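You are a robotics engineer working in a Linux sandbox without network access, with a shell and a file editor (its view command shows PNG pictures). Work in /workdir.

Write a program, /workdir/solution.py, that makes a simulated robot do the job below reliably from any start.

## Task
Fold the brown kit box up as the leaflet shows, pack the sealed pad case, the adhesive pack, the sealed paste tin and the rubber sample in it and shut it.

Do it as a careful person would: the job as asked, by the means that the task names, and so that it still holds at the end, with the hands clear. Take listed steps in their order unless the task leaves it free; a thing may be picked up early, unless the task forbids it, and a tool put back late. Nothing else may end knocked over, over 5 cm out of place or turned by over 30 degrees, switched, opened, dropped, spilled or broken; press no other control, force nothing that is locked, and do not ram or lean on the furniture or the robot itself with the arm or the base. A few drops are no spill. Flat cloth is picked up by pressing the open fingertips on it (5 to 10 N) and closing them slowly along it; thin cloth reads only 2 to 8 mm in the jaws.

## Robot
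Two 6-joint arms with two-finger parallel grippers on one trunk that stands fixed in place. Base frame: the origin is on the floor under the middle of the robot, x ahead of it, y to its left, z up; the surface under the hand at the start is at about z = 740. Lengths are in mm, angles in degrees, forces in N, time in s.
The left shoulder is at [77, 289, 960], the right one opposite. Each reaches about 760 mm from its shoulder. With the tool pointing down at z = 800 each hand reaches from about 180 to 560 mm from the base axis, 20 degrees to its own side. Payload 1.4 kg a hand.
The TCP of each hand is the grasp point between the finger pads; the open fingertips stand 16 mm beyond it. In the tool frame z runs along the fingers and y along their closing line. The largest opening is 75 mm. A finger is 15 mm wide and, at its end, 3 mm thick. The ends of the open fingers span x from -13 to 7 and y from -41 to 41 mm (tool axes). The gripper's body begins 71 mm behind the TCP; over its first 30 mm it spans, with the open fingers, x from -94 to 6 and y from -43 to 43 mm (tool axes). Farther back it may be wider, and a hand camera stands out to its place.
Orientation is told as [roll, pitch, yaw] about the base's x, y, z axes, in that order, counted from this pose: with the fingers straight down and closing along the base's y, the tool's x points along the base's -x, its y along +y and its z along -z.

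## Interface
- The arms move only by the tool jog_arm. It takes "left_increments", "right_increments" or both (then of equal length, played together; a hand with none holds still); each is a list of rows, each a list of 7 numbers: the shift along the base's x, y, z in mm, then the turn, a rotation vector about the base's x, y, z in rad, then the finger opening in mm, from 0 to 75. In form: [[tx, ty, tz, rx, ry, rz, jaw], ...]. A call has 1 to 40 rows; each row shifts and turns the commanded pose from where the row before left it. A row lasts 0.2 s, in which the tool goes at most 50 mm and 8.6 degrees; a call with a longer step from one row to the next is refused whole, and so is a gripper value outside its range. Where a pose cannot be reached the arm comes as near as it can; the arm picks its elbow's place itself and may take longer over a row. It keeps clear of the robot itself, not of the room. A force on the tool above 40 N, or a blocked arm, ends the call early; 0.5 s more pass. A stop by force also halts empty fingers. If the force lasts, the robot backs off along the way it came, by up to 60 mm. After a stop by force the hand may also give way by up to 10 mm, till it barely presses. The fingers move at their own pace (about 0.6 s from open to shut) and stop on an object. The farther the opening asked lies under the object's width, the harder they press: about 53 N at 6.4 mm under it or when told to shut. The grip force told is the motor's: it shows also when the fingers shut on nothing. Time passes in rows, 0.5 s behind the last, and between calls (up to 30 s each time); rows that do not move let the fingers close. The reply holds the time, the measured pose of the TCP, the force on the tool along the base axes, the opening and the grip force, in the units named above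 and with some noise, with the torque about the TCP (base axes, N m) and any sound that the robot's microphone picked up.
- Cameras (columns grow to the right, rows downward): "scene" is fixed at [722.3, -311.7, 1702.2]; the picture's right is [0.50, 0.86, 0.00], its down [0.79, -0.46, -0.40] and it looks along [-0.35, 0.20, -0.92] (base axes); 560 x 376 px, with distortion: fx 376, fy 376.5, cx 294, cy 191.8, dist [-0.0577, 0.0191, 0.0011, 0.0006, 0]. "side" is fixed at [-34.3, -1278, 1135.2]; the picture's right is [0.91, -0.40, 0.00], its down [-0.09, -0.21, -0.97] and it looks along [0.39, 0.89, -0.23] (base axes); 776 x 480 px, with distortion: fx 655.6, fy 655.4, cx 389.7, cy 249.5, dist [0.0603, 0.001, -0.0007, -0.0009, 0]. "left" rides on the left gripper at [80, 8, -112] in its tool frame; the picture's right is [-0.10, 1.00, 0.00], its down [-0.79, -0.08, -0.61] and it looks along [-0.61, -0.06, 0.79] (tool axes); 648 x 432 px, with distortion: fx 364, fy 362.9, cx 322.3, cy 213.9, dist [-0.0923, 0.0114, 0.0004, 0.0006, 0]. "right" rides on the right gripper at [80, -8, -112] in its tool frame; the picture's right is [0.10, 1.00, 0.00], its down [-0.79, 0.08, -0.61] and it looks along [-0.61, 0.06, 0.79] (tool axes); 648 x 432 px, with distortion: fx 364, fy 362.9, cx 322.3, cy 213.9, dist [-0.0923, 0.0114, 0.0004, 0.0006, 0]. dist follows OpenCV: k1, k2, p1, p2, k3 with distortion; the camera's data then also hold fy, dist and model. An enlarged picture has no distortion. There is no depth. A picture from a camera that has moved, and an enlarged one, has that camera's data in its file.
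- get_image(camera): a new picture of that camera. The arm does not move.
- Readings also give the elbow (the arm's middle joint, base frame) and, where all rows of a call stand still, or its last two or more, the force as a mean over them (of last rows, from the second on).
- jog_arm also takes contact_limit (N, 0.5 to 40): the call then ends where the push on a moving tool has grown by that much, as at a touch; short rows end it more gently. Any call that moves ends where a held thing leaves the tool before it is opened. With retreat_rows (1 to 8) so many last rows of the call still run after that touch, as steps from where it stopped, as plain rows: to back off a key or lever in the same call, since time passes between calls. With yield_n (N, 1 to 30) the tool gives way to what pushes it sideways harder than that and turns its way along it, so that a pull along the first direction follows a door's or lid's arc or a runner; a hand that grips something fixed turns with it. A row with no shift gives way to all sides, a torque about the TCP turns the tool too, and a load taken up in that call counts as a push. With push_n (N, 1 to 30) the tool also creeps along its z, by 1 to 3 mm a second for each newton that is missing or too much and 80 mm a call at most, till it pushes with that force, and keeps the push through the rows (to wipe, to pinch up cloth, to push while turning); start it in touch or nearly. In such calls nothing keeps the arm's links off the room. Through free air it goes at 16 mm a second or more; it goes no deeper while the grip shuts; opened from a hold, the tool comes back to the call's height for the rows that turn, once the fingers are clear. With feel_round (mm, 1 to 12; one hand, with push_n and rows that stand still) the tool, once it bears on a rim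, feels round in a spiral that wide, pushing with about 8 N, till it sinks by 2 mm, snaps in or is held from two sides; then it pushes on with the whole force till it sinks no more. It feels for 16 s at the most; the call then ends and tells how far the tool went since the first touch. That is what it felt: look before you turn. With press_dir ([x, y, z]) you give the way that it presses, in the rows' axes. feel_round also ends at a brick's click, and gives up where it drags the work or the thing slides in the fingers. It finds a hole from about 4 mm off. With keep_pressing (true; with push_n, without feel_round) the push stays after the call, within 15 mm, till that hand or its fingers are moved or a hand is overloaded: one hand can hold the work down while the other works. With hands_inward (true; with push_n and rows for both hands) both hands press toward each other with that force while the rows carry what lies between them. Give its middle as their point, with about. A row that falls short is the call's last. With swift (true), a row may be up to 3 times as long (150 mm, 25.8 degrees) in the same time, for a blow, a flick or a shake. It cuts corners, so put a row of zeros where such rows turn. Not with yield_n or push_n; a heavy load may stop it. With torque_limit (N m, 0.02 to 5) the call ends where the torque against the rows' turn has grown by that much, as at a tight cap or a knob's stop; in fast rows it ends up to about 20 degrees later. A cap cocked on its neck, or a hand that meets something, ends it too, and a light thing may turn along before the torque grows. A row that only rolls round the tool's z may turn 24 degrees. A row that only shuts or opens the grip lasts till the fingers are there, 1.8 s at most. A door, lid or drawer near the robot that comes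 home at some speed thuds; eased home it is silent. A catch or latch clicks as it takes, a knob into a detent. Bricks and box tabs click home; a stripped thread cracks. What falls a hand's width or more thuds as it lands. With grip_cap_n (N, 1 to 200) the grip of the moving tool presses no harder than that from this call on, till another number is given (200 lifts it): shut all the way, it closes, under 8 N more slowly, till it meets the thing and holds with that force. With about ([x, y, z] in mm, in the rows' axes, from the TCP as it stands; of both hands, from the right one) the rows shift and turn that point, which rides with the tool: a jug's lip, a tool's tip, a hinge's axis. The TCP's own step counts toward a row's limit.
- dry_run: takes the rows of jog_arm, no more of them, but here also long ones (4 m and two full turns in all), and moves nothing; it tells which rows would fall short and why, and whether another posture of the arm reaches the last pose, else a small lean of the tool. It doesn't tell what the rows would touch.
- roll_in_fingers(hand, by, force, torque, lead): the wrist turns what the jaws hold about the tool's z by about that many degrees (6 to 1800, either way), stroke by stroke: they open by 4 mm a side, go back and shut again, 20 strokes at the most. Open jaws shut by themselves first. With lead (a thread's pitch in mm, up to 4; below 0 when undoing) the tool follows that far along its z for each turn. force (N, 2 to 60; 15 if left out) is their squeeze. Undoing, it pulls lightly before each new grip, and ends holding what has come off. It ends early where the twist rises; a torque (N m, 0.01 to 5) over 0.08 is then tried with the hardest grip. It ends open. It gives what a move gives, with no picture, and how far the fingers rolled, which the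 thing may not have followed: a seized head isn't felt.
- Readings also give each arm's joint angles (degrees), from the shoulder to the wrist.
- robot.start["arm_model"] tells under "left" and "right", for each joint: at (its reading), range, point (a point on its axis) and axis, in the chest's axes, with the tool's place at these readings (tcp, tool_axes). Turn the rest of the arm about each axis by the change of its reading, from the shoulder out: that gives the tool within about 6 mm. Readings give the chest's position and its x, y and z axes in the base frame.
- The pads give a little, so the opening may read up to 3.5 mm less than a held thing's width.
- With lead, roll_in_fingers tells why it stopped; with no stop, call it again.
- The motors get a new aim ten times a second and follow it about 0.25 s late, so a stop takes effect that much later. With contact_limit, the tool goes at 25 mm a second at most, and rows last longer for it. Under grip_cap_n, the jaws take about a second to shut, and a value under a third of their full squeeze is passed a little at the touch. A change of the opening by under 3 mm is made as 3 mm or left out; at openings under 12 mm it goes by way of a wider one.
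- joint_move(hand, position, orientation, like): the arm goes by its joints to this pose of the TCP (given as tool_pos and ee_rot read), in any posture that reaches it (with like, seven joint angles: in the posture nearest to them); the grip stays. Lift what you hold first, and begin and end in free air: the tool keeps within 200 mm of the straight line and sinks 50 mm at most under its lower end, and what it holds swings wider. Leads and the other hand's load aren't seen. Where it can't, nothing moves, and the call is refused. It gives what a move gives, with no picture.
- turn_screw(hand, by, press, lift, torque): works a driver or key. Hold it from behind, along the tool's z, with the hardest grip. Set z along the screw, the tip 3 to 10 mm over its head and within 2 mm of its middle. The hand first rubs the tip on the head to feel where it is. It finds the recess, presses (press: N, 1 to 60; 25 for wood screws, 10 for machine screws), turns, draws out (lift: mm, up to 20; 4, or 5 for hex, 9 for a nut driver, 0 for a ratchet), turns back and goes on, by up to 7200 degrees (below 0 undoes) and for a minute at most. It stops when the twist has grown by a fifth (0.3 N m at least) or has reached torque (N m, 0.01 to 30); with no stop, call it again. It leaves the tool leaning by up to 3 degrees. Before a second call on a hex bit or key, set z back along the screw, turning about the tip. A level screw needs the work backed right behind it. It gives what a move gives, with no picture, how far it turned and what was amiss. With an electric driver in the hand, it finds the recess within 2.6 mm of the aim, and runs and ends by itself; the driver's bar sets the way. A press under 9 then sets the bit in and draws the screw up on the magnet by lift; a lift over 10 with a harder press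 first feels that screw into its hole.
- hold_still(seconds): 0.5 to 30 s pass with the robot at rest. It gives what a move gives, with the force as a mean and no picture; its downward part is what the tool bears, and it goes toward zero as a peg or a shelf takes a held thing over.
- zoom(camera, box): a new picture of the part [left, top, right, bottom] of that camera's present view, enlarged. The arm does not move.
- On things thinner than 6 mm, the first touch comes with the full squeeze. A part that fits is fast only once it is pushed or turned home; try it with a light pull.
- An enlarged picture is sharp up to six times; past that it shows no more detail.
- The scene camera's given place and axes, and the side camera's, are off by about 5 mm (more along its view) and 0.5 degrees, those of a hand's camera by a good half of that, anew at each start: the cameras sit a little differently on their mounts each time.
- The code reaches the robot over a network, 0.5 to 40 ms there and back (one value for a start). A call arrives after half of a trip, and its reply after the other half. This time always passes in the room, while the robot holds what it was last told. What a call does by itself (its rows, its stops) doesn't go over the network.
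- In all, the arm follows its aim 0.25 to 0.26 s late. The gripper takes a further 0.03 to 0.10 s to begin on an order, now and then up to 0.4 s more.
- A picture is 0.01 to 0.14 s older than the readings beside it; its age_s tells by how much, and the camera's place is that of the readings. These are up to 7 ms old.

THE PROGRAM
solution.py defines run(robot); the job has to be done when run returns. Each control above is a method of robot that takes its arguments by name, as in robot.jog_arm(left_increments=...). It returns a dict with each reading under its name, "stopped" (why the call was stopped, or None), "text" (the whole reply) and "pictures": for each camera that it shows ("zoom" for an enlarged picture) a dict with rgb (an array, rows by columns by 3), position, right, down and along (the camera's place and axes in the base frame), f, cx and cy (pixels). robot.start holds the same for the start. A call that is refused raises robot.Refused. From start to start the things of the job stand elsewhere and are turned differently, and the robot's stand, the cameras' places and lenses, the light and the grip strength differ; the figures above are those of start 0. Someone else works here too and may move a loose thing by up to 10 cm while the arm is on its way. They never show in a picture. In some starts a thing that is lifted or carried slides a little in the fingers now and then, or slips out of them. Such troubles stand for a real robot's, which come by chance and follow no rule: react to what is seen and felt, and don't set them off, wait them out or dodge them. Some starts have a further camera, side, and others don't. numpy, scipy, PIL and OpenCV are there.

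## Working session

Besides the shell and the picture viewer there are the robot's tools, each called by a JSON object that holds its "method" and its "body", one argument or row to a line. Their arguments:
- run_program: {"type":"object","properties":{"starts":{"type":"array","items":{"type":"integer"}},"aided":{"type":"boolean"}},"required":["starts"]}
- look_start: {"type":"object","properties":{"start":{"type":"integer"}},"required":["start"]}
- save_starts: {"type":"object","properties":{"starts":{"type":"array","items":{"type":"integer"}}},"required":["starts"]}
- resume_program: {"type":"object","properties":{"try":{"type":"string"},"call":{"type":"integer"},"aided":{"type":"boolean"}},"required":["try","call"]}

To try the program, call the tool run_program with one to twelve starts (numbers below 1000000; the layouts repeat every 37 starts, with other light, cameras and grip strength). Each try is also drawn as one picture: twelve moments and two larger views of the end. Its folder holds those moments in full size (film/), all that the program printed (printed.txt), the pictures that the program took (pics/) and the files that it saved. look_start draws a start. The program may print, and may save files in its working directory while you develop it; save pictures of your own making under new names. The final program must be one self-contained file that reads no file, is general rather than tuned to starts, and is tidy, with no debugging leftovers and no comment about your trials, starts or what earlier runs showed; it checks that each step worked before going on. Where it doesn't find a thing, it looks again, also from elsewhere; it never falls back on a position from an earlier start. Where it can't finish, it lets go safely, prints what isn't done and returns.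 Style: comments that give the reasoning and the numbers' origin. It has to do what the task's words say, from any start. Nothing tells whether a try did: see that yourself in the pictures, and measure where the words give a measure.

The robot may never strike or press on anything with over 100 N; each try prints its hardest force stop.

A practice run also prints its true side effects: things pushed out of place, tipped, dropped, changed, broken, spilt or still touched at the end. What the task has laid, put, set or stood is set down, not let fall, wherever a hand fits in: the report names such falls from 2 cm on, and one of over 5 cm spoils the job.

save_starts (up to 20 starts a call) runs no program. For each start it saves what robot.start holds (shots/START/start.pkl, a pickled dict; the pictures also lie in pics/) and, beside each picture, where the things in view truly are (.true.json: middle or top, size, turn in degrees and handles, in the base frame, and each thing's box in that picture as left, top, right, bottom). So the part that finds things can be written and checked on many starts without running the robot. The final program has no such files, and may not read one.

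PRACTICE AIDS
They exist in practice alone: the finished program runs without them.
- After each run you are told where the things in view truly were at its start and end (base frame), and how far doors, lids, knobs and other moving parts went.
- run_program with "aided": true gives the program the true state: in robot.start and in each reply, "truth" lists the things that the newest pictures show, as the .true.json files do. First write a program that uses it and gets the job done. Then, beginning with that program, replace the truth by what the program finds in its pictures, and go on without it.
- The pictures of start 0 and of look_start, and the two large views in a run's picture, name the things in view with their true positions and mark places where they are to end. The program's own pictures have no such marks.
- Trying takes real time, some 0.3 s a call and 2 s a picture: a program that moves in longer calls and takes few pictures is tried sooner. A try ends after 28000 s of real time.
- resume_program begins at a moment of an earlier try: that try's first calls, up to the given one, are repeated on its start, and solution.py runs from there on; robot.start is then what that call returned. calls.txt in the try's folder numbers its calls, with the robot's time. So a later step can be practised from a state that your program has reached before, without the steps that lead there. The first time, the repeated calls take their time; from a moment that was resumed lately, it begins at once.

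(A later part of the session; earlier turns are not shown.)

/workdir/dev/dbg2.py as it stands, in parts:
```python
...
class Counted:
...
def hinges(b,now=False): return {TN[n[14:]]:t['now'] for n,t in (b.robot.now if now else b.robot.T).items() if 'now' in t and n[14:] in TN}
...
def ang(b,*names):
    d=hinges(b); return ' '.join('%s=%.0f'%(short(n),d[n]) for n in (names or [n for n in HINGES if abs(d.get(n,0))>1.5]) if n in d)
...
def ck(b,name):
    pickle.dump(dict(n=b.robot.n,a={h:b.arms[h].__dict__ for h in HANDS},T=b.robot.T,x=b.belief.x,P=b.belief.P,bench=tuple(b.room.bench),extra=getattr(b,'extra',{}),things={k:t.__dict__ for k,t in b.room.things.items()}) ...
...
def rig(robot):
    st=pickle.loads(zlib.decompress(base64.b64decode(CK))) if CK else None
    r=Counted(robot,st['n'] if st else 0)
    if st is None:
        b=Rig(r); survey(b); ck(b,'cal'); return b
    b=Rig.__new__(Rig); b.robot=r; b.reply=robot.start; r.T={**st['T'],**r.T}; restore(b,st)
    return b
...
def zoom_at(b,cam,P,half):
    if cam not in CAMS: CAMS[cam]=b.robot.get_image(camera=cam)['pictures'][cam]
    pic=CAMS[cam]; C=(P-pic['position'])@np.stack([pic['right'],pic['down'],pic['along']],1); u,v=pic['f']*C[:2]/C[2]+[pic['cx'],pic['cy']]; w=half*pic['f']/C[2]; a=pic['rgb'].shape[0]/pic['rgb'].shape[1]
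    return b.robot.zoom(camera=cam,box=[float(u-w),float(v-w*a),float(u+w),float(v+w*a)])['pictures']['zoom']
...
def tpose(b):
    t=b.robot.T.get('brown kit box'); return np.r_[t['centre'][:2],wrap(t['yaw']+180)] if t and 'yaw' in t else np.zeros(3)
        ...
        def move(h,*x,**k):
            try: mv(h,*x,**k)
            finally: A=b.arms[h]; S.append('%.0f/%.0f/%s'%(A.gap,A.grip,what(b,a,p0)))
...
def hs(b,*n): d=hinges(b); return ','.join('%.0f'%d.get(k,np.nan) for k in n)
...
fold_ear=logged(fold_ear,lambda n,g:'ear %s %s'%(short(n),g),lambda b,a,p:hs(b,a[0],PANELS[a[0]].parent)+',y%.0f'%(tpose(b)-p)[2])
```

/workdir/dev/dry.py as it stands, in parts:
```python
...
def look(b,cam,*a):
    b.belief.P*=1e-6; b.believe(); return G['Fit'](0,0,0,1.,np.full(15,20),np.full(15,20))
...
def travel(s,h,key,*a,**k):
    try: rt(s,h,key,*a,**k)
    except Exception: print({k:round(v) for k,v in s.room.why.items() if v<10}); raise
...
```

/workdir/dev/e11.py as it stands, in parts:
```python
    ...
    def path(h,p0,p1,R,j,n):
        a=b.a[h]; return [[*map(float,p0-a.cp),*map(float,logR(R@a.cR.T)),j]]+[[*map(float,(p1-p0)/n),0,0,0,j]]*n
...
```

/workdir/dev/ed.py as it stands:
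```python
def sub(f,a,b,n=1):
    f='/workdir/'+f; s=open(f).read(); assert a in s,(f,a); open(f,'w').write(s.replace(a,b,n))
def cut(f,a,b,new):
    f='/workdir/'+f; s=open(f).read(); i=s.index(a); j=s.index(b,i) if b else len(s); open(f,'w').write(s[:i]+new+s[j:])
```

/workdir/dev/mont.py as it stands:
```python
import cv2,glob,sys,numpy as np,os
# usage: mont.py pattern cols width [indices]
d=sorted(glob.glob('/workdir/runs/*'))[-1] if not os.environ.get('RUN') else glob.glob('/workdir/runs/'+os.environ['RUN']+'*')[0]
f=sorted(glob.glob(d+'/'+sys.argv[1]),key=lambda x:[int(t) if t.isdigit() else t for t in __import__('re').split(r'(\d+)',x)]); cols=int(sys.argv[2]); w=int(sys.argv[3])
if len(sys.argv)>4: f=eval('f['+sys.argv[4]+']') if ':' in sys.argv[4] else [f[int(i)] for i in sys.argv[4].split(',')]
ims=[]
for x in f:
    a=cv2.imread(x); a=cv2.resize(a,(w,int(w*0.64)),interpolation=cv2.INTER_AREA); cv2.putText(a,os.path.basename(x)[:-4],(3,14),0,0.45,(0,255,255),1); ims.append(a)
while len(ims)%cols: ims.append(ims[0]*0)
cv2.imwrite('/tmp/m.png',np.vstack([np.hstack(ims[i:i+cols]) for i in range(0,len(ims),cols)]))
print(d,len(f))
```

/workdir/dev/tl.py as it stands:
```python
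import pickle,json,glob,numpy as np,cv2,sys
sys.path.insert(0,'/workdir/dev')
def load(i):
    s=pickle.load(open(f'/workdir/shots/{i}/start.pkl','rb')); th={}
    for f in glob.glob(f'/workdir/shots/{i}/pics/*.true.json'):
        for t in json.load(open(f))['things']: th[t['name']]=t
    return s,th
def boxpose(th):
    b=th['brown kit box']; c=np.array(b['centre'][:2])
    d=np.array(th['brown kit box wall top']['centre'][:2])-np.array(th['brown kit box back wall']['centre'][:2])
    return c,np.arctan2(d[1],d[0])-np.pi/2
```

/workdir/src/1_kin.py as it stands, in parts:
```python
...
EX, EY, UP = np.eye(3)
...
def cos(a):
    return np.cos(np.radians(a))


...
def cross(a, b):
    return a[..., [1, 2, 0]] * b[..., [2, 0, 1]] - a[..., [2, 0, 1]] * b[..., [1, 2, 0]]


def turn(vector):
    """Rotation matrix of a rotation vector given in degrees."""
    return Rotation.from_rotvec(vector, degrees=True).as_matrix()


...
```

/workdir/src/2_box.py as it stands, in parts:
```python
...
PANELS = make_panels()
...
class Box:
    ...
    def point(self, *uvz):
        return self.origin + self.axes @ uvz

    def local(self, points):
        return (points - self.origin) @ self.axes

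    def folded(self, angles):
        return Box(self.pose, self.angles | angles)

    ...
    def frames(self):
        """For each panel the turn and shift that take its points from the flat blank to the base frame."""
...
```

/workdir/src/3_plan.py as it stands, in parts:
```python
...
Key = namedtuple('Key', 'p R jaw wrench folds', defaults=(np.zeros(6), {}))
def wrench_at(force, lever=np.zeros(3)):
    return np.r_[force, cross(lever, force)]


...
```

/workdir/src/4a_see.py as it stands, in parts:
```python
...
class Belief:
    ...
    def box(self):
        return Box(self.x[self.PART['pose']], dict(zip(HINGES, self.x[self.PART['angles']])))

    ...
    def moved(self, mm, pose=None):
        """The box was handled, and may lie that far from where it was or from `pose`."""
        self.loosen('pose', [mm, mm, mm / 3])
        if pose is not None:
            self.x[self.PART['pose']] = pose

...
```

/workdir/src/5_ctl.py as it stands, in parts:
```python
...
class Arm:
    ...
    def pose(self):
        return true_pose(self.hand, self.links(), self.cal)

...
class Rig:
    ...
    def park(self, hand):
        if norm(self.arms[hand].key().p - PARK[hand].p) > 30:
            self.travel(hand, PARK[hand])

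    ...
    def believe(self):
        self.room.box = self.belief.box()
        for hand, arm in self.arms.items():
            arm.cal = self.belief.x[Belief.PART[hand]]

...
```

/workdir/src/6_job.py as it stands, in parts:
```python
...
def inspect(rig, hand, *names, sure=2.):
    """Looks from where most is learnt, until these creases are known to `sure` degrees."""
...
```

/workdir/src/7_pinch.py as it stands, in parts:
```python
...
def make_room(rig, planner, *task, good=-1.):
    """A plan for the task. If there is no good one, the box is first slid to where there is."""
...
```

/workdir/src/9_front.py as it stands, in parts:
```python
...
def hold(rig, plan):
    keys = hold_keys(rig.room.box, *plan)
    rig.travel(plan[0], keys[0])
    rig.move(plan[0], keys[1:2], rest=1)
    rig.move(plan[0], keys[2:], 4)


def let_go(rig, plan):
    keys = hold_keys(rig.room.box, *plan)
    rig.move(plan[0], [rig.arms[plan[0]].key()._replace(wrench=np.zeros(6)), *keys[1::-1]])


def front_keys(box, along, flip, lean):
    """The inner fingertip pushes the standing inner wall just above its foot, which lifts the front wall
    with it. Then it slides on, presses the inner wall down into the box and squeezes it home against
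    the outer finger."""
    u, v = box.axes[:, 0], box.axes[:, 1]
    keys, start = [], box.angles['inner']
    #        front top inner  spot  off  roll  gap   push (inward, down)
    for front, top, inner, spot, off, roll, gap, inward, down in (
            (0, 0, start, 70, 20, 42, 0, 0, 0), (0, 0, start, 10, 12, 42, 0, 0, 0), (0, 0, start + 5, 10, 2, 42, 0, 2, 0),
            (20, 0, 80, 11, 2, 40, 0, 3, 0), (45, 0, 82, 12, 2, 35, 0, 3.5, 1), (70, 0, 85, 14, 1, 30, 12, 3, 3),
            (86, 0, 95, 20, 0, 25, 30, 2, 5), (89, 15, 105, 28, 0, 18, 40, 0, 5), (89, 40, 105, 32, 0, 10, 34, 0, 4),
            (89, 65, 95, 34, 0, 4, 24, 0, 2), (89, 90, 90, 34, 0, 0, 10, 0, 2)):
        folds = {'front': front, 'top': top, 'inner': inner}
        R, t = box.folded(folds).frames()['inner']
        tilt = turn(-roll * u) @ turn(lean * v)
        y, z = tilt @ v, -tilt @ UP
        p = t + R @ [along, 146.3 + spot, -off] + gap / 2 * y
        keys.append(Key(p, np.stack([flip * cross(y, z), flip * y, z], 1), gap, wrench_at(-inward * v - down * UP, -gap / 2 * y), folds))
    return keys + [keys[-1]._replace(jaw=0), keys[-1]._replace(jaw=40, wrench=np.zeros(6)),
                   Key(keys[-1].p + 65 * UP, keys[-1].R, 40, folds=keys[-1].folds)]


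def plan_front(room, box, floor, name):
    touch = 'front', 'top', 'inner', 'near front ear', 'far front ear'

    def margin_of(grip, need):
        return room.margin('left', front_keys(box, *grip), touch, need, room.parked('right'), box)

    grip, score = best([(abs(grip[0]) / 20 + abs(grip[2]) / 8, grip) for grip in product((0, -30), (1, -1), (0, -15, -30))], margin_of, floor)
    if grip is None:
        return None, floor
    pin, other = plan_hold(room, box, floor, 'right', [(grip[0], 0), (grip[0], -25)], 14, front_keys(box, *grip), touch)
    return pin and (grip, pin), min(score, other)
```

```bash
cd /workdir; cat dev/dbg2.py dev/y3.py dev/y4.py dev/off.py dev/dry.py b2.sh; ls runs | tail -20
```

```text
import pickle,base64,time,zlib
np.set_printoptions(precision=1,suppress=True,linewidth=200)
TN={'right side':'near','left side':'far','right front ear':'near front ear','right back ear':'near back ear','left front ear':'far front ear','left back ear':'far back ear',
 'front wall':'front','wall top':'top','inner wall':'inner','back wall':'back','lid':'lid','lid flap':'flap','right lid wing':'near wing','left lid wing':'far wing'}
DBG=dict(trace=None,looks=False)
class Counted:
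    def __init__(s,r,n0): s._r=r; s.n=n0; s.start=r.start; s.Refused=r.Refused; s.T={}; s.note(r.start)
    def note(s,rep):
        s.now={t['name']:t for t in rep.get('truth',[])}; s.T.update(s.now); s.t=rep.get('time_s',getattr(s,'t',0))
        for k,v in rep.items():
            if 'sound' in k or 'hear' in k or 'micro' in k: print('   SOUND',k,v,s.t)
    def __getattr__(s,k):
        f=getattr(s._r,k)
        def g(**kw):
            s.n+=1; rep=f(**kw); s.note(rep); return rep
        return g
def hinges(b,now=False): return {TN[n[14:]]:t['now'] for n,t in (b.robot.now if now else b.robot.T).items() if 'now' in t and n[14:] in TN}
def short(n): return ''.join(w[0] for w in n.split()) if ' ' in n else n
def ang(b,*names):
    d=hinges(b); return ' '.join('%s=%.0f'%(short(n),d[n]) for n in (names or [n for n in HINGES if abs(d.get(n,0))>1.5]) if n in d)
def errs(b):
    d=hinges(b,True); a=b.room.box.bend; H=hinges(b); d.pop('top',0)
    if 'inner' in d: d['inner']+=H.get('top',0)
    return ' '.join('%s:%.0f/%.0f~%.0f'%(short(n),a(n),d[n],b.belief.doubt(n)) for n in d if abs(a(n)-d[n])>3.5 and abs(a(n)-d[n])>1.5*b.belief.doubt(n))
def ck(b,name):
    pickle.dump(dict(n=b.robot.n,a={h:b.arms[h].__dict__ for h in HANDS},T=b.robot.T,x=b.belief.x,P=b.belief.P,bench=tuple(b.room.bench),extra=getattr(b,'extra',{}),things={k:t.__dict__ for k,t in b.room.things.items()}),open('ck_%s.pkl'%name,'wb')); print('CK',name,b.robot.n)
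def restore(b,st):
    b.arms={}; b.clicks=0; b.extra=st['extra']
    for h in HANDS: b.arms[h]=Arm.__new__(Arm); b.arms[h].__dict__.update(st['a'][h])
    b.room=Room(b.arms); b.belief=Belief(); b.belief.x,b.belief.P=st['x'],st['P']; b.room.bench=Bench(*st['bench']); b.believe()
    for k,d in st.get('things',{}).items(): b.room.things[k]=Thing.__new__(Thing); b.room.things[k].__dict__.update(d)
def rig(robot):
    st=pickle.loads(zlib.decompress(base64.b64decode(CK))) if CK else None
    r=Counted(robot,st['n'] if st else 0)
    if st is None:
        b=Rig(r); survey(b); ck(b,'cal'); return b
    b=Rig.__new__(Rig); b.robot=r; b.reply=robot.start; r.T={**st['T'],**r.T}; restore(b,st)
    return b
_send,_update,_look=Rig.send,Belief.update,Rig.look
def _s(b,h,*a,**k):
    try: _send(b,h,*a,**k)
    finally:
        t=DBG['trace'] and DBG['trace'](b)
        if t: print('  ',t)
LOG=[]
def _u(bel,pic,*a,**k):
    x,P=bel.x.copy(),bel.P.copy(); f=_update(bel,pic,*a,**k); LOG.append((pic.camera,pic.links,np.packbits(pic.free>0),x,P.astype(np.float32),bel.x.copy(),DBG.get('n'))); return f
_picture=Rig.picture
def _p(b,*a,**k): p=_picture(b,*a,**k); DBG['n']=(p.position,hinges(b,True)); return p
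def _l(b,cam,*a,**k):
    f=_look(b,cam,*a,**k); e=errs(b)
    if DBG['looks'] or f is None or e: print('   look',b.robot.n,cam,'%.2f'%f.share if f else 'FAILED',e)
    if len(LOG)%10==0: dump()
    return f
def dump(): open('looks.pkl','wb').write(zlib.compress(pickle.dumps(LOG)))
Rig.send,Belief.update,Rig.look,Rig.picture=_s,_u,_l,_p
CAMS={}
def zoom_at(b,cam,P,half):
    if cam not in CAMS: CAMS[cam]=b.robot.get_image(camera=cam)['pictures'][cam]
    pic=CAMS[cam]; C=(P-pic['position'])@np.stack([pic['right'],pic['down'],pic['along']],1); u,v=pic['f']*C[:2]/C[2]+[pic['cx'],pic['cy']]; w=half*pic['f']/C[2]; a=pic['rgb'].shape[0]/pic['rgb'].shape[1]
    return b.robot.zoom(camera=cam,box=[float(u-w),float(v-w*a),float(u+w),float(v+w*a)])['pictures']['zoom']
def state(b,h,name):
    A=b.arms[h]; p,R=A.pose(); o,ax=b.room.box.crease(name); out,up=cross(UP,ax),UP; e=R[:,1]*np.sign(R[:,1]@out); i=p-e*A.gap/2-o
    return 'r%.0f i%.0f,%.0f gap%.1f g%.0f F%.0f a%.0f'%(atan(e@up,e@out),-i@out,i@up+1.5,A.gap,A.grip,-A.force()[2],hinges(b).get(name,np.nan))
def tipzoom(b,h,out,half=22,both=False):
    A=b.arms[h]; R=A.pose()[1]; s=0 if both else np.sign(R[:,1]@out); place,axes=MOUNT[h]; pic=b.robot.start.get('pictures',{}).get(h) or dict(f=364,cx=322,cy=214)
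    C=(np.array([0,s*A.gap/2,-4.])-place)@axes; u,v=pic['f']*C[:2]/C[2]+[pic['cx'],pic['cy']]; w=half*pic['f']/C[2]
    b.robot.zoom(camera=h,box=[float(u-w),float(v-w*2/3),float(u+w),float(v+w*2/3)])

MODE=[0]
def bend(b,n): d=hinges(b); return sum(d.get(k,0) for k in shared(n))
def tpose(b):
    t=b.robot.T.get('brown kit box'); return np.r_[t['centre'][:2],wrap(t['yaw']+180)] if t and 'yaw' in t else np.zeros(3)
def logged(f,label,what):
    def g(b,*a):
        p0=tpose(b); S=[]; mv=b.move
        def move(h,*x,**k):
            try: mv(h,*x,**k)
            finally: A=b.arms[h]; S.append('%.0f/%.0f/%s'%(A.gap,A.grip,what(b,a,p0)))
        b.move=move
        try: return f(b,*a)
        finally: del b.move; print(label(*a),'|',*S,'=>',what(b,a,p0),'d',*np.round(tpose(b)-p0).astype(int),'t%.0f'%b.robot.t)
    return g
def hs(b,*n): d=hinges(b); return ','.join('%.0f'%d.get(k,np.nan) for k in n)
pinch=logged(pinch,lambda k,n,g:'%s %s %s'%(k.__name__,short(n),g),lambda b,a,p:hs(b,*(('front','top','inner') if a[1]=='inner' else a[1:2])))
shift=logged(shift,lambda g,grip:'shift %s %s'%(g.round(),grip),lambda b,a,p:hs(b,a[1][0]))
fold_ear=logged(fold_ear,lambda n,g:'ear %s %s'%(short(n),g),lambda b,a,p:hs(b,a[0],PANELS[a[0]].parent)+',y%.0f'%(tpose(b)-p)[2])
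def run(robot):
    b=rig(robot)
    if 'inner' not in b.extra: raise_panel(b,'inner',56); b.extra['inner']=1; ck(b,'inner')
    grip,pin=make_room(b,plan_front,'front'); print(grip,pin)
    b.park('right'); b.travel('left',front_keys(b.room.box,*grip)[0],1); b.look('left'); hold(b,pin)
    keys=front_keys(b.room.box,*grip); A=b.arms['left']; p0=tpose(b)
    for i,k in enumerate(keys[1:]):
        try: b.move('left',[k],5,rest=1 if i<10 else 3)
        except Stopped as e: print(e); break
        p,R=A.pose(); print(i+1,hs(b,'front','top','inner','near','far','near front ear','far front ear'),'A',b.room.box.local(p-R[:,1]*grip[1]*A.gap/2).round(),'err',(b.room.box.axes.T@(p-k.p)).round(),'g%.0f/%.0f'%(A.gap,A.grip),tpose(b)-p0)
        if i in(1,4,6,8,10): zoom_at(b,'scene',b.room.box.point(0,90,30),150)
    let_go(b,pin); b.park('left'); print(ang(b)); ck(b,'front'); zoom_at(b,'scene',b.room.box.point(0,50,30),150)
def run(robot):
    b=rig(robot); b.look('scene')
    for n,e in (('far',77),('near',77),('inner',56)): raise_panel(b,n,e)
    ck(b,'walls')
    for n in EARS: fold_ear(b,n,make_room(b,plan_ear,n))
    print(ang(b)); ck(b,'ears')
import sys,pickle,glob,json,time
for f in sorted(glob.glob('/workdir/src/[0-9]*.py')): exec(compile(open(f).read(),f,'exec'))
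np.set_printoptions(precision=1,suppress=True,linewidth=200)
exec(open('/workdir/dev/tl.py').read())
class FR:
    def __init__(s,st): s.start=st
def setpose(a,key):
    q=link_angles(a.hand,key.p,key.R,a.cal)[0]; a.q=a.goal=q; a.aim=q+give(a.hand,q,key.wrench); a.jaw=key.jaw; a.p,a.R=fk(a.hand,q)[:2]; a.sent=(a.p,a.R)
exec(open('/workdir/dev/furn.py').read())
def fake(i):
    s,th=load(i); c,y=boxpose(th); b=Rig(FR(s)); b.room.box=Box([*c,wrap(np.degrees(y))]); furnish(b,i,th)
    for h in HANDS: setpose(b.arms[h],PARK[h])
    return b
def overlay(bel,pic,fit=None):
    eye,axes=bel.camera(pic); e=visible_edges(bel.box(),eye); q=pic.pixels(e.point,eye,axes)
    im=((np.exp(pic.logs)-12)*(.6+.4*pic.free[...,None])).clip(0,255).astype(np.uint8)[...,::-1].copy()
    for (x,y),w,o in zip(q,e.wide,e.outline): cv2.circle(im,(int(x*8),int(y*8)),9,(0,0,255) if w else (255,0,255) if o else (255,80,0),-1,cv2.LINE_AA,3)
    return im
def sheet(ims,cols,w=480):
    ims=[cv2.resize(a,(w,w*2//3),interpolation=cv2.INTER_AREA) for a in ims]
    while len(ims)%cols: ims.append(ims[0]*0)
    cv2.imwrite('/tmp/m.png',np.vstack([np.hstack(ims[i:i+cols]) for i in range(0,len(ims),cols)]))
import zlib,os
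def looks(run):
    d=sorted(glob.glob(f'/workdir/runs/{run}*'))[0]; L=pickle.loads(zlib.decompress(open(d+'/looks.pkl','rb').read())); J=[]
    for f in sorted(glob.glob(d+'/pics/*.json'),key=lambda f:int(os.path.basename(f).split('_')[0])):
        if 'true' in f or 'zoom' in f: continue
        j=json.load(open(f)); J.append((f,j))
    out=[]; k=0
    for cam,links,free,x,P,x1,(pos,truth) in L:
        m=[i for i in range(len(J)) if J[i][0].endswith(cam+'.json') and norm(np.array(J[i][1]['position'])-pos)<.08]
        if not m or cam=='scene': out.append(None); continue
        i=next((i for i in m if i>k),m[-1]); k=i; f,j=J[i]
        def make(f=f,j=j,cam=cam,links=links,free=free,x=x,P=P):
            j=dict(j,rgb=cv2.imread(f[:-4]+'png')[...,::-1]); p=Picture(cam,j); p.links=links; p.free=np.unpackbits(free)[:p.free.size].reshape(p.free.shape).astype(np.float32)
            b=Belief(); b.x,b.P=x.copy(),P.astype(float); return p,b
        out.append((os.path.basename(f)[:-5],make,truth,x1))
    return [o for o in out if o]
# runs solution.py against a purely kinematic stand-in, to catch errors before a real try:  dry.py [layout]
import runpy,numpy as np,sys
G=runpy.run_path('/workdir/solution.py')['run'].__globals__
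exec(open('/workdir/dev/tl.py').read())
exec(open('/workdir/dev/furn.py').read())
class Fake:
    Refused=Exception
    def __init__(s): s.start={}; s.b=None; s.t=0
    def rep(s):
        d={'stopped':None,'time_s':s.t}
        for h,a in s.b.arms.items():
            p,R=G['fk'](h,a.goal)[:2]; d[h+'_tool_pos']=p-R@G['TIP']; d[h+'_ee_rot']=G['Rotation'].from_matrix(R@G['DOWN'].T).as_euler('xyz',degrees=True); d[h+'_finger_gap']=a.jaw or 2.2; d[h+'_grip_force']=0
            d[h+'_contact_force']=[0,0,0]
        return d
    def jog_arm(s,**k): s.t+=.5+.2*max(len(v) for n,v in k.items() if 'incr' in n); return s.rep()
    def hold_still(s,seconds): s.t+=seconds; return s.rep()
    def get_image(s,**k): return {}
def look(b,cam,*a):
    b.belief.P*=1e-6; b.believe(); return G['Fit'](0,0,0,1.,np.full(15,20),np.full(15,20))
rt=G['Rig'].travel
def travel(s,h,key,*a,**k):
    try: rt(s,h,key,*a,**k)
    except Exception: print({k:round(v) for k,v in s.room.why.items() if v<10}); raise
rig0=G['rig']
def rig(r):
    if G['CK']: b=rig0(r)
    else:
        s,th=load(LAYOUT); c,y=boxpose(th); r.start=s; b=G['Rig'](G['Counted'](r,0)); b.belief.moved(0,[*c,G['wrap'](np.degrees(y))]); b.believe(); furnish(b,LAYOUT,th,G); f.b=b
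        for h in G['HANDS']: b.travel(h,G['PARK'][h])
    f.b=b; return b
G.update(rig=rig,hinges=lambda b,now=False:dict(b.room.box.angles),ck=lambda b,n:None,zoom_at=lambda *a:None,dump=lambda:None); G['Rig'].look=look; G['Rig'].travel=travel
lw=G['Lift'].work
def work(s,b): lw(s,b); b.belief.folded(s.name,15,3)
G['Lift'].work=work
for LAYOUT in map(int,sys.argv[1:] or [16]):
    f=Fake(); G['run'](f)
# b2.sh exp [run ckname]
cd /workdir; cat src/[0-9]*.py dev/dbg2.py dev/$1.py > solution.py
if [ -n "$2" ]; then python3 -c "
import zlib,base64,glob;print('CK=%r'%base64.b64encode(zlib.compress(open(sorted(glob.glob('runs/$2*'))[0]+'/ck_$3.pkl','rb').read())).decode())" >> solution.py; else echo "CK=None" >> solution.py; fi
python3 -c "import ast;ast.parse(open('solution.py').read())"
040_start16
041_start16
042_start16
043_start16
044_start16
045_start16
046_start16
047_start16
048_start16
049_start0
049_start10
049_start20
049_start21
049_start33
049_start5
050_start33
051_start33
052_start33
053_start33
054_start33
```

```bash
cd /workdir
ls runs/054_start33 runs/054_start33/film start0/pics; grep -v '^ *look' runs/054_start33/printed.txt | cut -c1-260 | tail -30; ls *.png /tmp/*.png 2>/dev/null | head -30
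```

```text
runs/054_start33:
calls.txt
ck_ears.pkl
ck_walls.pkl
film
film.png
looks.pkl
pics
printed.txt
solution.py

runs/054_start33/film:
00_182s.png
01_192s.png
02_204s.png
03_229s.png
04_255s.png
05_275s.png
06_292s.png
07_316s.png
08_353s.png
09_388s.png
10_409s.png
11_449s.png

start0/pics:
000_left.json
000_left.png
000_right.json
000_right.png
000_scene.json
000_scene.png
000_side.json
000_side.png
Climb far ('right', 0, -1, 50) | 60/0/74 60/0/74 2/53/90 2/53/88 2/53/88 2/53/139 22/3/138 37/0/82 60/0/82 60/0/82 => 82 d -9 5 1 t214
Climb near ('right', -60, 1, 45) | 59/0/74 59/0/74 2/53/90 2/53/88 2/54/88 2/53/134 22/3/136 36/0/80 60/0/80 60/0/80 => 80 d 21 -3 0 t247
Lift inner ('right', -45, 1, 40) | => 0,-0,-0 d 0 0 0 t266
Lift inner ('right', -45, 1, 40) | 64/0/0,-0,-0 64/0/-0,-0,0 54/14/-0,-0,0 52/4/-0,9,34 52/5/-0,0,22 75/0/-0,-0,13 => -0,-0,13 d 1 2 0 t288
Lift inner ('right', -45, 1, 40) | 64/0/-0,-0,13 64/0/-0,-0,13 52/8/-0,-0,14 51/1/-0,10,47 52/4/-0,1,34 74/0/-0,0,21 => -0,0,21 d 0 1 0 t312
Climb inner ('right', -45, 1, 55) | 66/0/-0,0,21 65/0/-0,0,21 2/53/-0,2,84 2/53/-0,4,83 2/53/-0,5,83 2/53/-0,8,119 2/53/0,4,88 60/0/0,1,69 60/0/0,1,69 => 0,1,69 d -1 4 -1 t348
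CK walls 206
ear nfe ('right', -1, 0) | => -1,80,y0 d 0 0 0 t359
ear nbe ('right', -1, 15) | 49/0/-1,80,y0 2/53/8,89,y7 2/52/143,90,y6 2/54/74,88,y7 40/0/74,82,y7 40/0/74,82,y7 => 74,82,y7 d -7 14 7 t394
ear ffe ('right', 1, 15) | 49/0/-1,81,y0 2/53/12,88,y3 2/53/146,90,y3 2/53/78,88,y3 40/0/77,82,y3 40/0/77,82,y3 => 77,82,y3 d -3 -3 3 t421
ear fbe ('right', 1, 0) | 51/0/-1,82,y0 2/53/-1,88,y0 2/53/148,89,y0 2/53/81,88,y0 40/0/80,83,y0 40/0/80,83,y0 => 80,83,y0 d -1 0 0 t449
inner=69 near=81 nbe=74 far=83 ffe=77 fbe=80
CK ears 245
/tmp/m.png
/tmp/o0.png
/tmp/o1.png
```

View /workdir/start0/pics/000_scene.png

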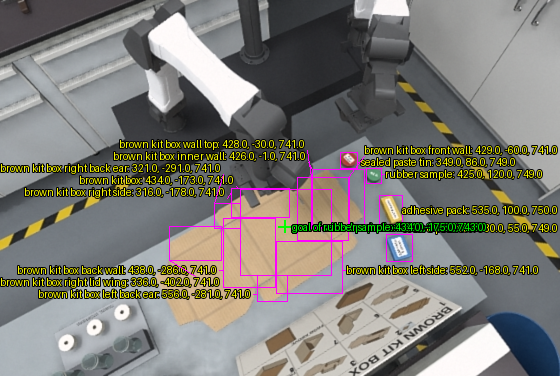

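```bash
cd /workdir; python3 -c "
import json
j=json.load(open('shots/0/pics/000_scene.true.json')) if False else None
import glob
f=sorted(glob.glob('shots/0/**/*scene*.true.json',recursive=True))[0]
for t in json.load(open(f)) if isinstance(json.load(open(f)),list) else json.load(open(f))['things']:
    print({k:v for k,v in t.items() if k not in('box',)})
" | cut -c1-330; grep -rl leaflet runs/*/calls.txt | head; ls runs/00[1-4]*/pics | head -30
```

```text
{'name': 'brown kit box', 'centre': [434.0, -173.0, 741.0], 'size': [183.0, 173.0, 3.0], 'yaw': -178.0, 'tilt': 0, 'foot_top_z': [740.0, 743.0]}
{'name': 'sealed pad case', 'centre': [630.0, 55.0, 749.0], 'size': [62.0, 46.0, 18.0], 'yaw': 165.0, 'tilt': 0, 'foot_top_z': [740.0, 758.0]}
{'name': 'brown kit box inside', 'top': [434.0, -175.0, 743.0], 'size': [156.0, 136.0], 'yaw': -178.0}
{'name': 'adhesive pack', 'centre': [535.0, 100.0, 750.0], 'size': [75.0, 32.0, 20.0], 'yaw': -12.0, 'tilt': 0, 'foot_top_z': [740.0, 760.0]}
{'name': 'sealed paste tin', 'centre': [349.0, 86.0, 749.0], 'size': [46.0, 46.0, 19.0], 'yaw': -170.0, 'tilt': 0, 'foot_top_z': [740.0, 759.0]}
{'name': 'rubber sample', 'centre': [425.0, 120.0, 749.0], 'size': [40.0, 40.0, 18.0], 'yaw': 32.0, 'tilt': 0, 'foot_top_z': [740.0, 758.0]}
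{'name': 'brown kit box right side', 'centre': [316.0, -178.0, 741.0], 'moves': 'turns', 'axis': [-0.04, 1.0, 0.0], 'pivot': [342.0, -177.0, 741.0], 'now': 0.0, 'shut_open': [90.0, 0.0]}
{'name': 'brown kit box right back ear', 'centre': [321.0, -291.0, 741.0], 'handles': [[326.0, -313.0, 741.0]], 'moves': 'turns', 'axis': [-1.0, -0.04, 0.0], 'pivot': [319.0, -261.0, 741.0], 'now': 0.0, 'shut_open': [90.0, 0.0]}
{'name': 'brown kit box right front ear', 'centre': [311.0, -66.0, 741.0], 'handles': [[314.0, -43.0, 741.0]], 'moves': 'turns', 'axis': [1.0, 0.04, 0.0], 'pivot': [311.0, -95.0, 741.0], 'now': -0.0, 'shut_open': [90.0, 0.0]}
{'name': 'brown kit box back wall', 'centre': [438.0, -286.0, 741.0], 'moves': 'turns', 'axis': [-1.0, -0.04, 0.0], 'pivot': [437.0, -260.0, 741.0], 'now': -0.0, 'shut_open': [90.0, 0.0]}
{'name': 'brown kit box inner wall', 'centre': [426.0, -1.0, 741.0], 'handles': [[425.0, 17.0, 741.0]], 'moves': 'turns', 'axis': [1.0, 0.04, 0.0], 'pivot': [427.0, -27.0, 741.0], 'now': -0.0, 'shut_open': [90.0, 0.0]}
{'name': 'brown kit box front wall', 'centre': [429.0, -60.0, 741.0], 'moves': 'turns', 'axis': [1.0, 0.04, 0.0], 'pivot': [430.0, -87.0, 741.0], 'now': -0.0, 'shut_open': [90.0, 0.0]}
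{'name': 'brown kit box wall top', 'centre': [428.0, -30.0, 741.0], 'moves': 'turns', 'axis': [1.0, 0.04, 0.0], 'pivot': [428.0, -34.0, 741.0], 'now': -0.0, 'shut_open': [90.0, 0.0]}
{'name': 'brown kit box left side', 'centre': [552.0, -168.0, 741.0], 'moves': 'turns', 'axis': [0.04, -1.0, 0.0], 'pivot': [525.0, -169.0, 741.0], 'now': 0.0, 'shut_open': [90.0, 0.0]}
{'name': 'brown kit box right lid wing', 'centre': [336.0, -402.0, 741.0], 'handles': [[320.0, -415.0, 741.0]], 'moves': 'turns', 'axis': [-0.04, 1.0, 0.0], 'pivot': [356.0, -398.0, 741.0], 'now': 0.0, 'shut_open': [90.0, 0.0]}
{'name': 'brown kit box left back ear', 'centre': [556.0, -281.0, 741.0], 'handles': [[547.0, -304.0, 741.0]], 'moves': 'turns', 'axis': [-1.0, -0.04, 0.0], 'pivot': [556.0, -251.0, 741.0], 'now': 0.0, 'shut_open': [90.0, 0.0]}
runs/003_start6/pics:
000_left.json
000_left.png
000_right.json
000_right.png
000_scene.json
000_scene.png
000_side.json
000_side.png
001_zoom.json
001_zoom.png
002_zoom.json
002_zoom.png
003_zoom.json
003_zoom.png
005_zoom.json
005_zoom.png
006_side.json
006_side.png

runs/004_start6/pics:
000_left.json
000_left.png
000_right.json
000_right.png
000_scene.json
000_scene.png
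000_side.json
000_side.png
001_zoom.json
```

View /workdir/runs/054_start33/film/11_449s.png

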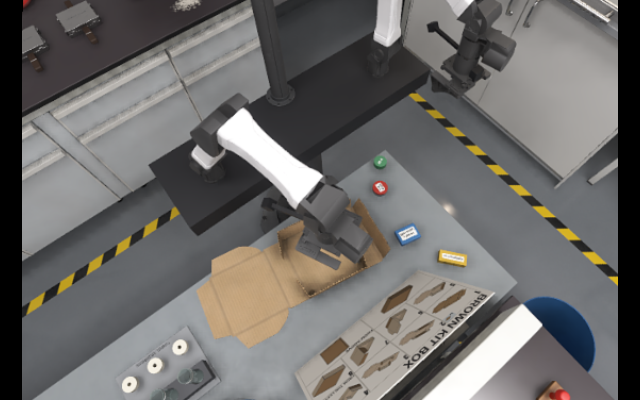

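```bash
cd /workdir; grep -v '^ *look' runs/051_start33/printed.txt | cut -c1-220 | tail -32; ls runs/051_start33/pics | grep zoom.png; RUN=051 python3 dev/mont.py 'pics/*zoom.png' 3 520
```

```text
Lift inner ('right', -45, 1, 22) | 64/0/1,0,-0 64/0/0,0,-0 51/11/-0,-0,2 51/11/-0,8,18 51/11/-0,1,13 74/0/-0,-0,4 => -0,-0,4 d 0 3 0 t321
Lift inner ('right', -45, 1, 22) | 66/0/-0,-0,4 66/0/-0,-0,4 50/11/-0,-1,5 50/7/-0,6,22 50/7/-0,1,16 75/0/-0,-2,4 => -0,-2,4 d 0 0 0 t339
Lift inner ('right', -45, 1, 22) | 65/0/-0,-2,4 64/0/-0,-1,4 51/11/-1,-1,7 50/11/-0,6,24 51/11/-0,0,17 75/0/-0,-1,7 => -0,-1,7 d 1 1 0 t359
Lift inner ('right', -45, 1, 22) | 64/0/-0,-1,7 64/0/-0,-1,7 51/12/-0,-1,8 51/11/-0,6,26 51/11/-0,0,19 75/0/-0,-1,9 => -0,-1,9 d 1 3 -1 t380
Lift inner ('right', -45, 1, 22) | 66/0/-0,-1,9 66/0/-0,-0,9 52/15/-0,-1,10 51/10/-0,6,28 51/10/-0,0,21 75/0/-0,-1,10 => -0,-1,10 d 0 3 0 t399
Lift inner ('right', -45, 1, 22) | 64/0/-0,-1,10 64/0/-0,-1,10 52/15/-0,-1,11 51/11/-0,5,29 50/10/-0,0,22 75/0/-0,-1,11 => -0,-1,11 d 1 3 0 t418
Lift inner ('right', -45, 1, 22) | 65/0/-0,-1,11 65/0/-0,-1,11 50/14/-0,-0,13 50/12/-0,5,32 50/12/-0,0,25 75/0/-0,-1,12 => -0,-1,12 d 0 2 0 t437
Lift inner ('right', -45, 1, 22) | 63/0/-0,-1,12 63/0/-0,-1,12 51/16/-0,-1,14 50/11/-0,5,33 50/11/-0,0,25 75/0/-0,-1,14 => -0,-1,14 d 1 3 0 t458
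Lift inner ('right', -45, 1, 22) | 63/0/-0,-1,14 63/0/-0,-1,14 49/15/-0,-1,16 49/15/-0,4,35 49/14/-0,0,27 75/0/-0,-1,14 => -0,-1,14 d 1 1 0 t478
Climb inner ('right', -45, 1, 22) | 66/0/-0,-1,14 66/0/-0,-1,14 2/54/-0,2,84 2/53/-0,4,83 2/52/-0,5,82 2/53/-0,7,103 2/52/0,5,86 75/0/1,1,59 75/0/1,1,59 => 1,1,59 d -2 -2 0 t503
CK inner 326
(-30, 1, -15) ('right', -30, -25, -70, 20, 0, 14)
1 1,1,59,75,74,78,77 A [-30. 164.   5.] err [0. 1. 1.] g0/40 [0. 0. 0.]
2 1,2,61,75,74,78,77 A [-30. 154.   6.] err [-0.  1. -3.] g0/40 [0. 0. 0.]
3 15,2,61,75,74,78,77 A [-31. 150.  23.] err [ -1.   6. -11.] g0/40 [0. 0. 0.]
4 47,4,68,75,74,78,77 A [-31. 128.  52.] err [-1.  3. -4.] g0/39 [0. 0. 0.]
5 80,4,69,72,72,86,86 A [-31.  93.  64.] err [-1. -2. -2.] g12/0 [0. 0. 0.]
6 94,4,65,73,73,105,104 A [-31.  73.  64.] err [-1.  3.  2.] g30/0 [0. 0. 0.]
7 95,6,65,74,74,106,106 A [-31.  72.  63.] err [-1. 11. 14.] g40/0 [0. 0. 0.]
8 95,7,67,74,74,107,107 A [-30.  71.  62.] err [-0.  8. 27.] g33/0 [0. 0. 0.]
9 95,6,68,74,74,108,108 A [-30.  71.  62.] err [ 0.  2. 35.] g23/0 [0. 0. 0.]
10 95,6,71,75,75,108,108 A [-30.  72.  61.] err [-0. -7. 40.] g10/0 [0. 0. 0.]
11 95,5,73,75,75,108,108 A [-30.  72.  61.] err [  0. -11.  41.] g0/39 [0. 0. 0.]
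12 95,7,72,76,76,110,110 A [-29.  70.  62.] err [ 1.  6. 41.] g40/0 [0. 0. 0.]
13 54,2,60,75,75,84,82 A [-26.  68.  94.] err [4. 4. 8.] g40/0 [0. 0. 0.]
front=50 inner=57 near=75 nfe=84 nbe=76 far=75 ffe=82 fbe=80
CK front 353
382_zoom.png
386_zoom.png
389_zoom.png
392_zoom.png
395_zoom.png
400_zoom.png
/workdir/runs/051_start33 6
```

View /tmp/m.png

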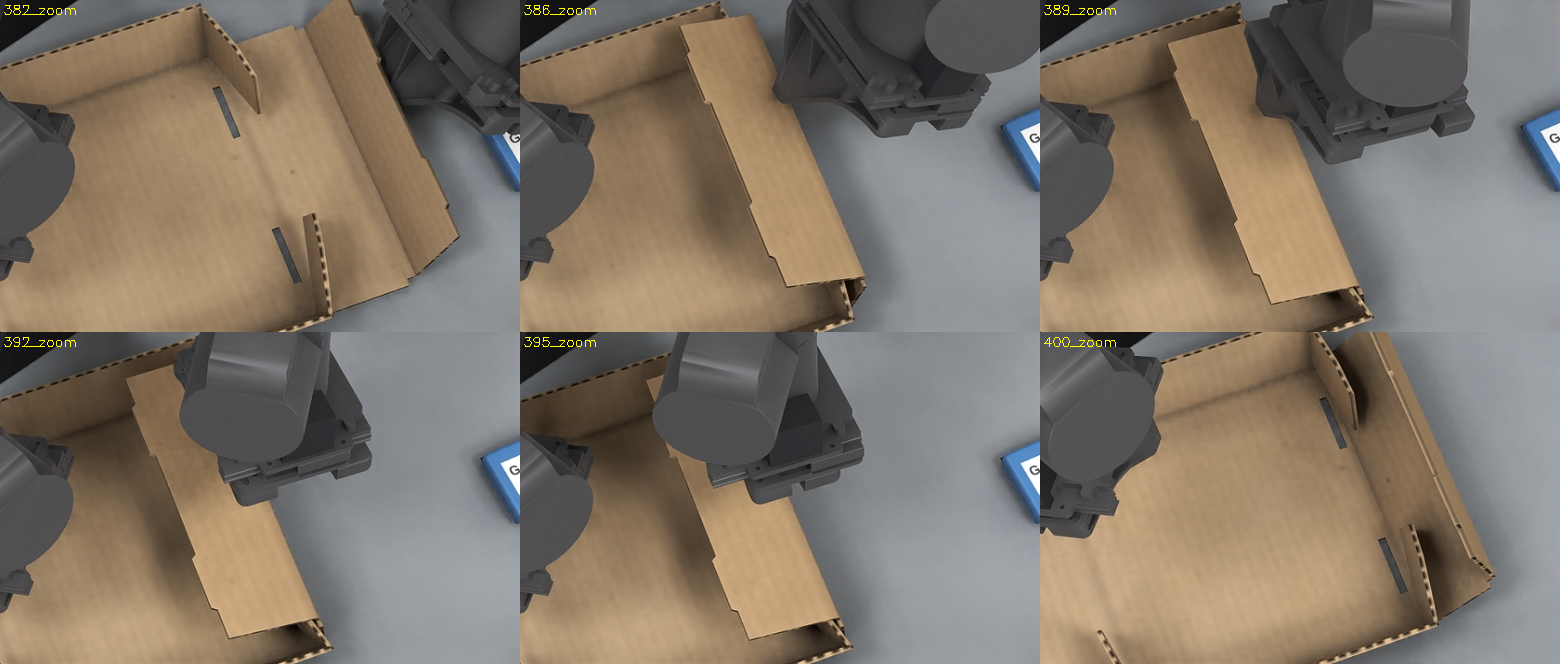

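```bash
cd /workdir
python3 - <<'E'
import sys; sys.path.insert(0,'dev')
from ed import *
cut('src/9_front.py','def front_keys','def plan_front','''def front_keys(box, along, flip, lean):
    """With the jaws astride the standing inner wall, the outer fingertip pushes it just above its foot.
    That lifts the front wall, which then stays half up, so that the same fingertip gets behind it and
    stands it upright. The other one comes down on the inner wall and rolls it over the ears."""
    u, v = box.axes[:, 0], box.axes[:, 1]
    start = box.angles['inner']

    def on(name, folds, radius, off):
        R, t = box.folded(folds).frames()[name]
        return t + R @ [along, PANELS[name].pivot[1] + radius, -off]

    def key(outer, roll, gap, folds, push=0., load=np.zeros(3)):
        tilt = turn(-roll * u) @ turn(lean * v)
        y, z = tilt @ v, -tilt @ UP
        return Key(outer - gap / 2 * y, np.stack([flip * cross(y, z), flip * y, z], 1), gap,
                   wrench_at(-push * v, gap / 2 * y) + wrench_at(load, -gap / 2 * y), folds)

    def pushing(front, name, radius, off, push):
        folds = {'front': front, 'top': 0, 'inner': start + 3 * push * (name == 'inner')}
        return key(on(name, folds, radius, off), 42, 75, folds, push)

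    def rolling(top, inner, radius, roll, push, force):
        folds = {'front': 88, 'top': top, 'inner': inner}
        tip = on('inner', folds, radius, 0)
        gap = (88 - box.local(tip)[1]) / cos(roll)
        y = turn(-roll * u) @ v
        return key(tip + gap * y, roll, gap, folds, push, force * box.folded(folds).frames()['inner'][0][:, 2])

    lift = [pushing(front, 'inner', radius, off, push) for front, radius, off, push in (
        (0, 70, 28, 0), (0, 11, 12, 0), (0, 10, 1, 2), (20, 10, 1, 2.5), (45, 10, 0, 3), (65, 10, 0, 2.5), (80, 10, 0, 2.5),
        (60, 10, 1, 1), (42, 8, 12, 0), (42, -14, 10, 0))]
    stand = [pushing(front, 'front', 38, off, push) for front, off, push in ((42, 10, 0), (50, 0, 1), (70, 0, 3), (87, 0, 4))]
    roll = [rolling(*row) for row in ((3, start + 5, 42, 39, 3.5, 1), (15, 87, 40, 21, 1, 4), (35, 92, 37, 7, 3, 5),
                                      (55, 97, 33, 0, 7, 6), (80, 100, 29, 0, 10, 7))]
    shut = roll[-1]._replace(jaw=0, wrench=wrench_at(-3 * v - 3 * UP))
    free = Key(shut.p, shut.R, 40, folds=shut.folds)
    return lift + stand + roll + [shut, shut._replace(wrench=wrench_at(-3 * v - 15 * UP)), shut, free, free._replace(p=free.p + 60 * UP)]


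''')
sub('src/9_front.py',"[(grip[0], 0), (grip[0], -25)]","[(grip[0], -10), (grip[0], -35)]")
E
cat dev/ed.py
cat >> dev/dbg2.py <<'E'
def truthify(b,*names):
    d=hinges(b)
    for n in names or d: b.belief.folded(n,d[n],1.5)
    b.belief.moved(4); b.believe()
E
cat > dev/y5.py <<'E'
def run(robot):
    b=rig(robot)
    if 'ears' not in b.extra:
        truthify(b); inspect(b,'right'); n='near front ear'
        fold_ear(b,n,make_room(b,plan_ear,n)); truthify(b); b.extra['ears']=1; ck(b,'ears')
    grip,pin=make_room(b,plan_front,'front'); print(grip,pin)
    b.park('right'); b.travel('left',front_keys(b.room.box,*grip)[0],1); b.look('left'); hold(b,pin)
    keys=front_keys(b.room.box,*grip); A=b.arms['left']; p0=tpose(b)
    for i,k in enumerate(keys[1:]):
        try: b.move('left',[k],6,rest=1 if i<18 else 3)
        except Stopped as e: print(e); break
        p,R=A.pose(); print(i+1,hs(b,'front','top','inner','near','far','near front ear','far front ear'),'B',b.room.box.local(p+R[:,1]*grip[1]*A.gap/2).round(),'err',(b.room.box.axes.T@(p-k.p)).round(),'g%.0f/%.0f'%(A.gap,A.grip),tpose(b)-p0)
        if i in(12,14,16,18,19): zoom_at(b,'scene',b.room.box.point(0,90,30),150)
    let_go(b,pin); b.park('left'); print(ang(b)); ck(b,'front'); zoom_at(b,'scene',b.room.box.point(0,50,30),150)
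E
sh b2.sh y5 054 ears; time python3 dev/dry.py 33 | cut -c1-200
```

```text
def sub(f,a,b,n=1):
    f='/workdir/'+f; s=open(f).read(); assert a in s,(f,a); open(f,'w').write(s.replace(a,b,n))
def cut(f,a,b,new):
    f='/workdir/'+f; s=open(f).read(); i=s.index(a); j=s.index(b,i) if b else len(s); open(f,'w').write(s[:i]+new+s[j:])
ear nfe ('right', -1, 0) | 50/0/0,88,y0 2/0/0,88,y0 2/0/0,88,y0 2/0/0,88,y0 40/0/0,88,y0 40/0/0,88,y0 => 80,88,y0 d 0 0 0 t23
(-30, 1, -15) ('right', -30, -35, 0, 20, 50, 14)
1 0,0,70,88,84,80,78 B [-30. 164.   8.] err [0. 1. 0.] g75/0 [0. 0. 0.]
2 0,0,70,88,84,80,78 B [-29. 153.  11.] err [1. 1. 0.] g75/0 [0. 0. 0.]
3 0,0,70,88,84,80,78 B [-30. 146.  31.] err [ 0.  2. -1.] g75/0 [0. 0. 0.]
4 0,0,70,88,84,80,78 B [-30. 126.  52.] err [ 1.  2. -1.] g75/0 [0. 0. 0.]
5 0,0,70,88,84,80,78 B [-29. 106.  63.] err [1. 2. 0.] g75/0 [0. 0. 0.]
6 0,0,70,88,84,80,78 B [-29.  90.  66.] err [1. 2. 0.] g75/0 [0. 0. 0.]
7 0,0,70,88,84,80,78 B [-31. 111.  61.] err [-1. -1. -1.] g75/0 [0. 0. 0.]
8 0,0,70,88,84,80,78 B [-31. 140.  53.] err [-1. -1. -1.] g75/0 [0. 0. 0.]
9 0,0,70,88,84,80,78 B [-30. 146.  34.] err [-1. -1.  1.] g75/0 [0. 0. 0.]
10 0,0,70,88,84,80,78 B [-29. 124.  19.] err [1. 1. 0.] g75/0 [0. 0. 0.]
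11 0,0,70,88,84,80,78 B [-30. 114.  29.] err [ 1.  1. -1.] g75/0 [0. 0. 0.]
12 0,0,70,88,84,80,78 B [-29. 103.  35.] err [ 1.  2. -1.] g75/0 [0. 0. 0.]
13 0,0,70,88,84,80,78 B [-29.  92.  40.] err [1. 2. 0.] g75/0 [0. 0. 0.]
14 0,0,70,88,84,80,78 B [-29.  89.  40.] err [1. 1. 0.] g52/0 [0. 0. 0.]
15 0,0,70,88,84,80,78 B [-29.  89.  41.] err [1. 1. 1.] g44/0 [0. 0. 0.]
16 0,0,70,88,84,80,78 B [-29.  89.  37.] err [1. 1. 1.] g35/0 [0. 0. 0.]
17 0,0,70,88,84,80,78 B [-29.  90.  31.] err [1. 2. 1.] g23/0 [0. 0. 0.]
18 0,0,70,88,84,80,78 B [-29.  90.  26.] err [ 1.  2. -1.] g9/0 [0. 0. 0.]
19 0,0,70,88,84,80,78 B [-29.  86.  27.] err [ 1.  2. -0.] g2/0 [0. 0. 0.]
20 0,0,70,88,84,80,78 B [-29.  86.  28.] err [1. 1. 1.] g2/0 [0. 0. 0.]
21 0,0,70,88,84,80,78 B [-29.  86.  27.] err [ 1.  2. -0.] g2/0 [0. 0. 0.]
22 0,0,70,88,84,80,78 B [-31. 103.  26.] err [-1. -1. -1.] g40/0 [0. 0. 0.]
23 0,0,70,88,84,80,78 B [-31. 102.  86.] err [-1. -1. -1.] g40/0 [0. 0. 0.]
inner=70 near=88 nfe=80 nbe=74 far=84 ffe=78 fbe=82
real	0m4.085s
user	0m3.772s
sys	0m0.235s
```

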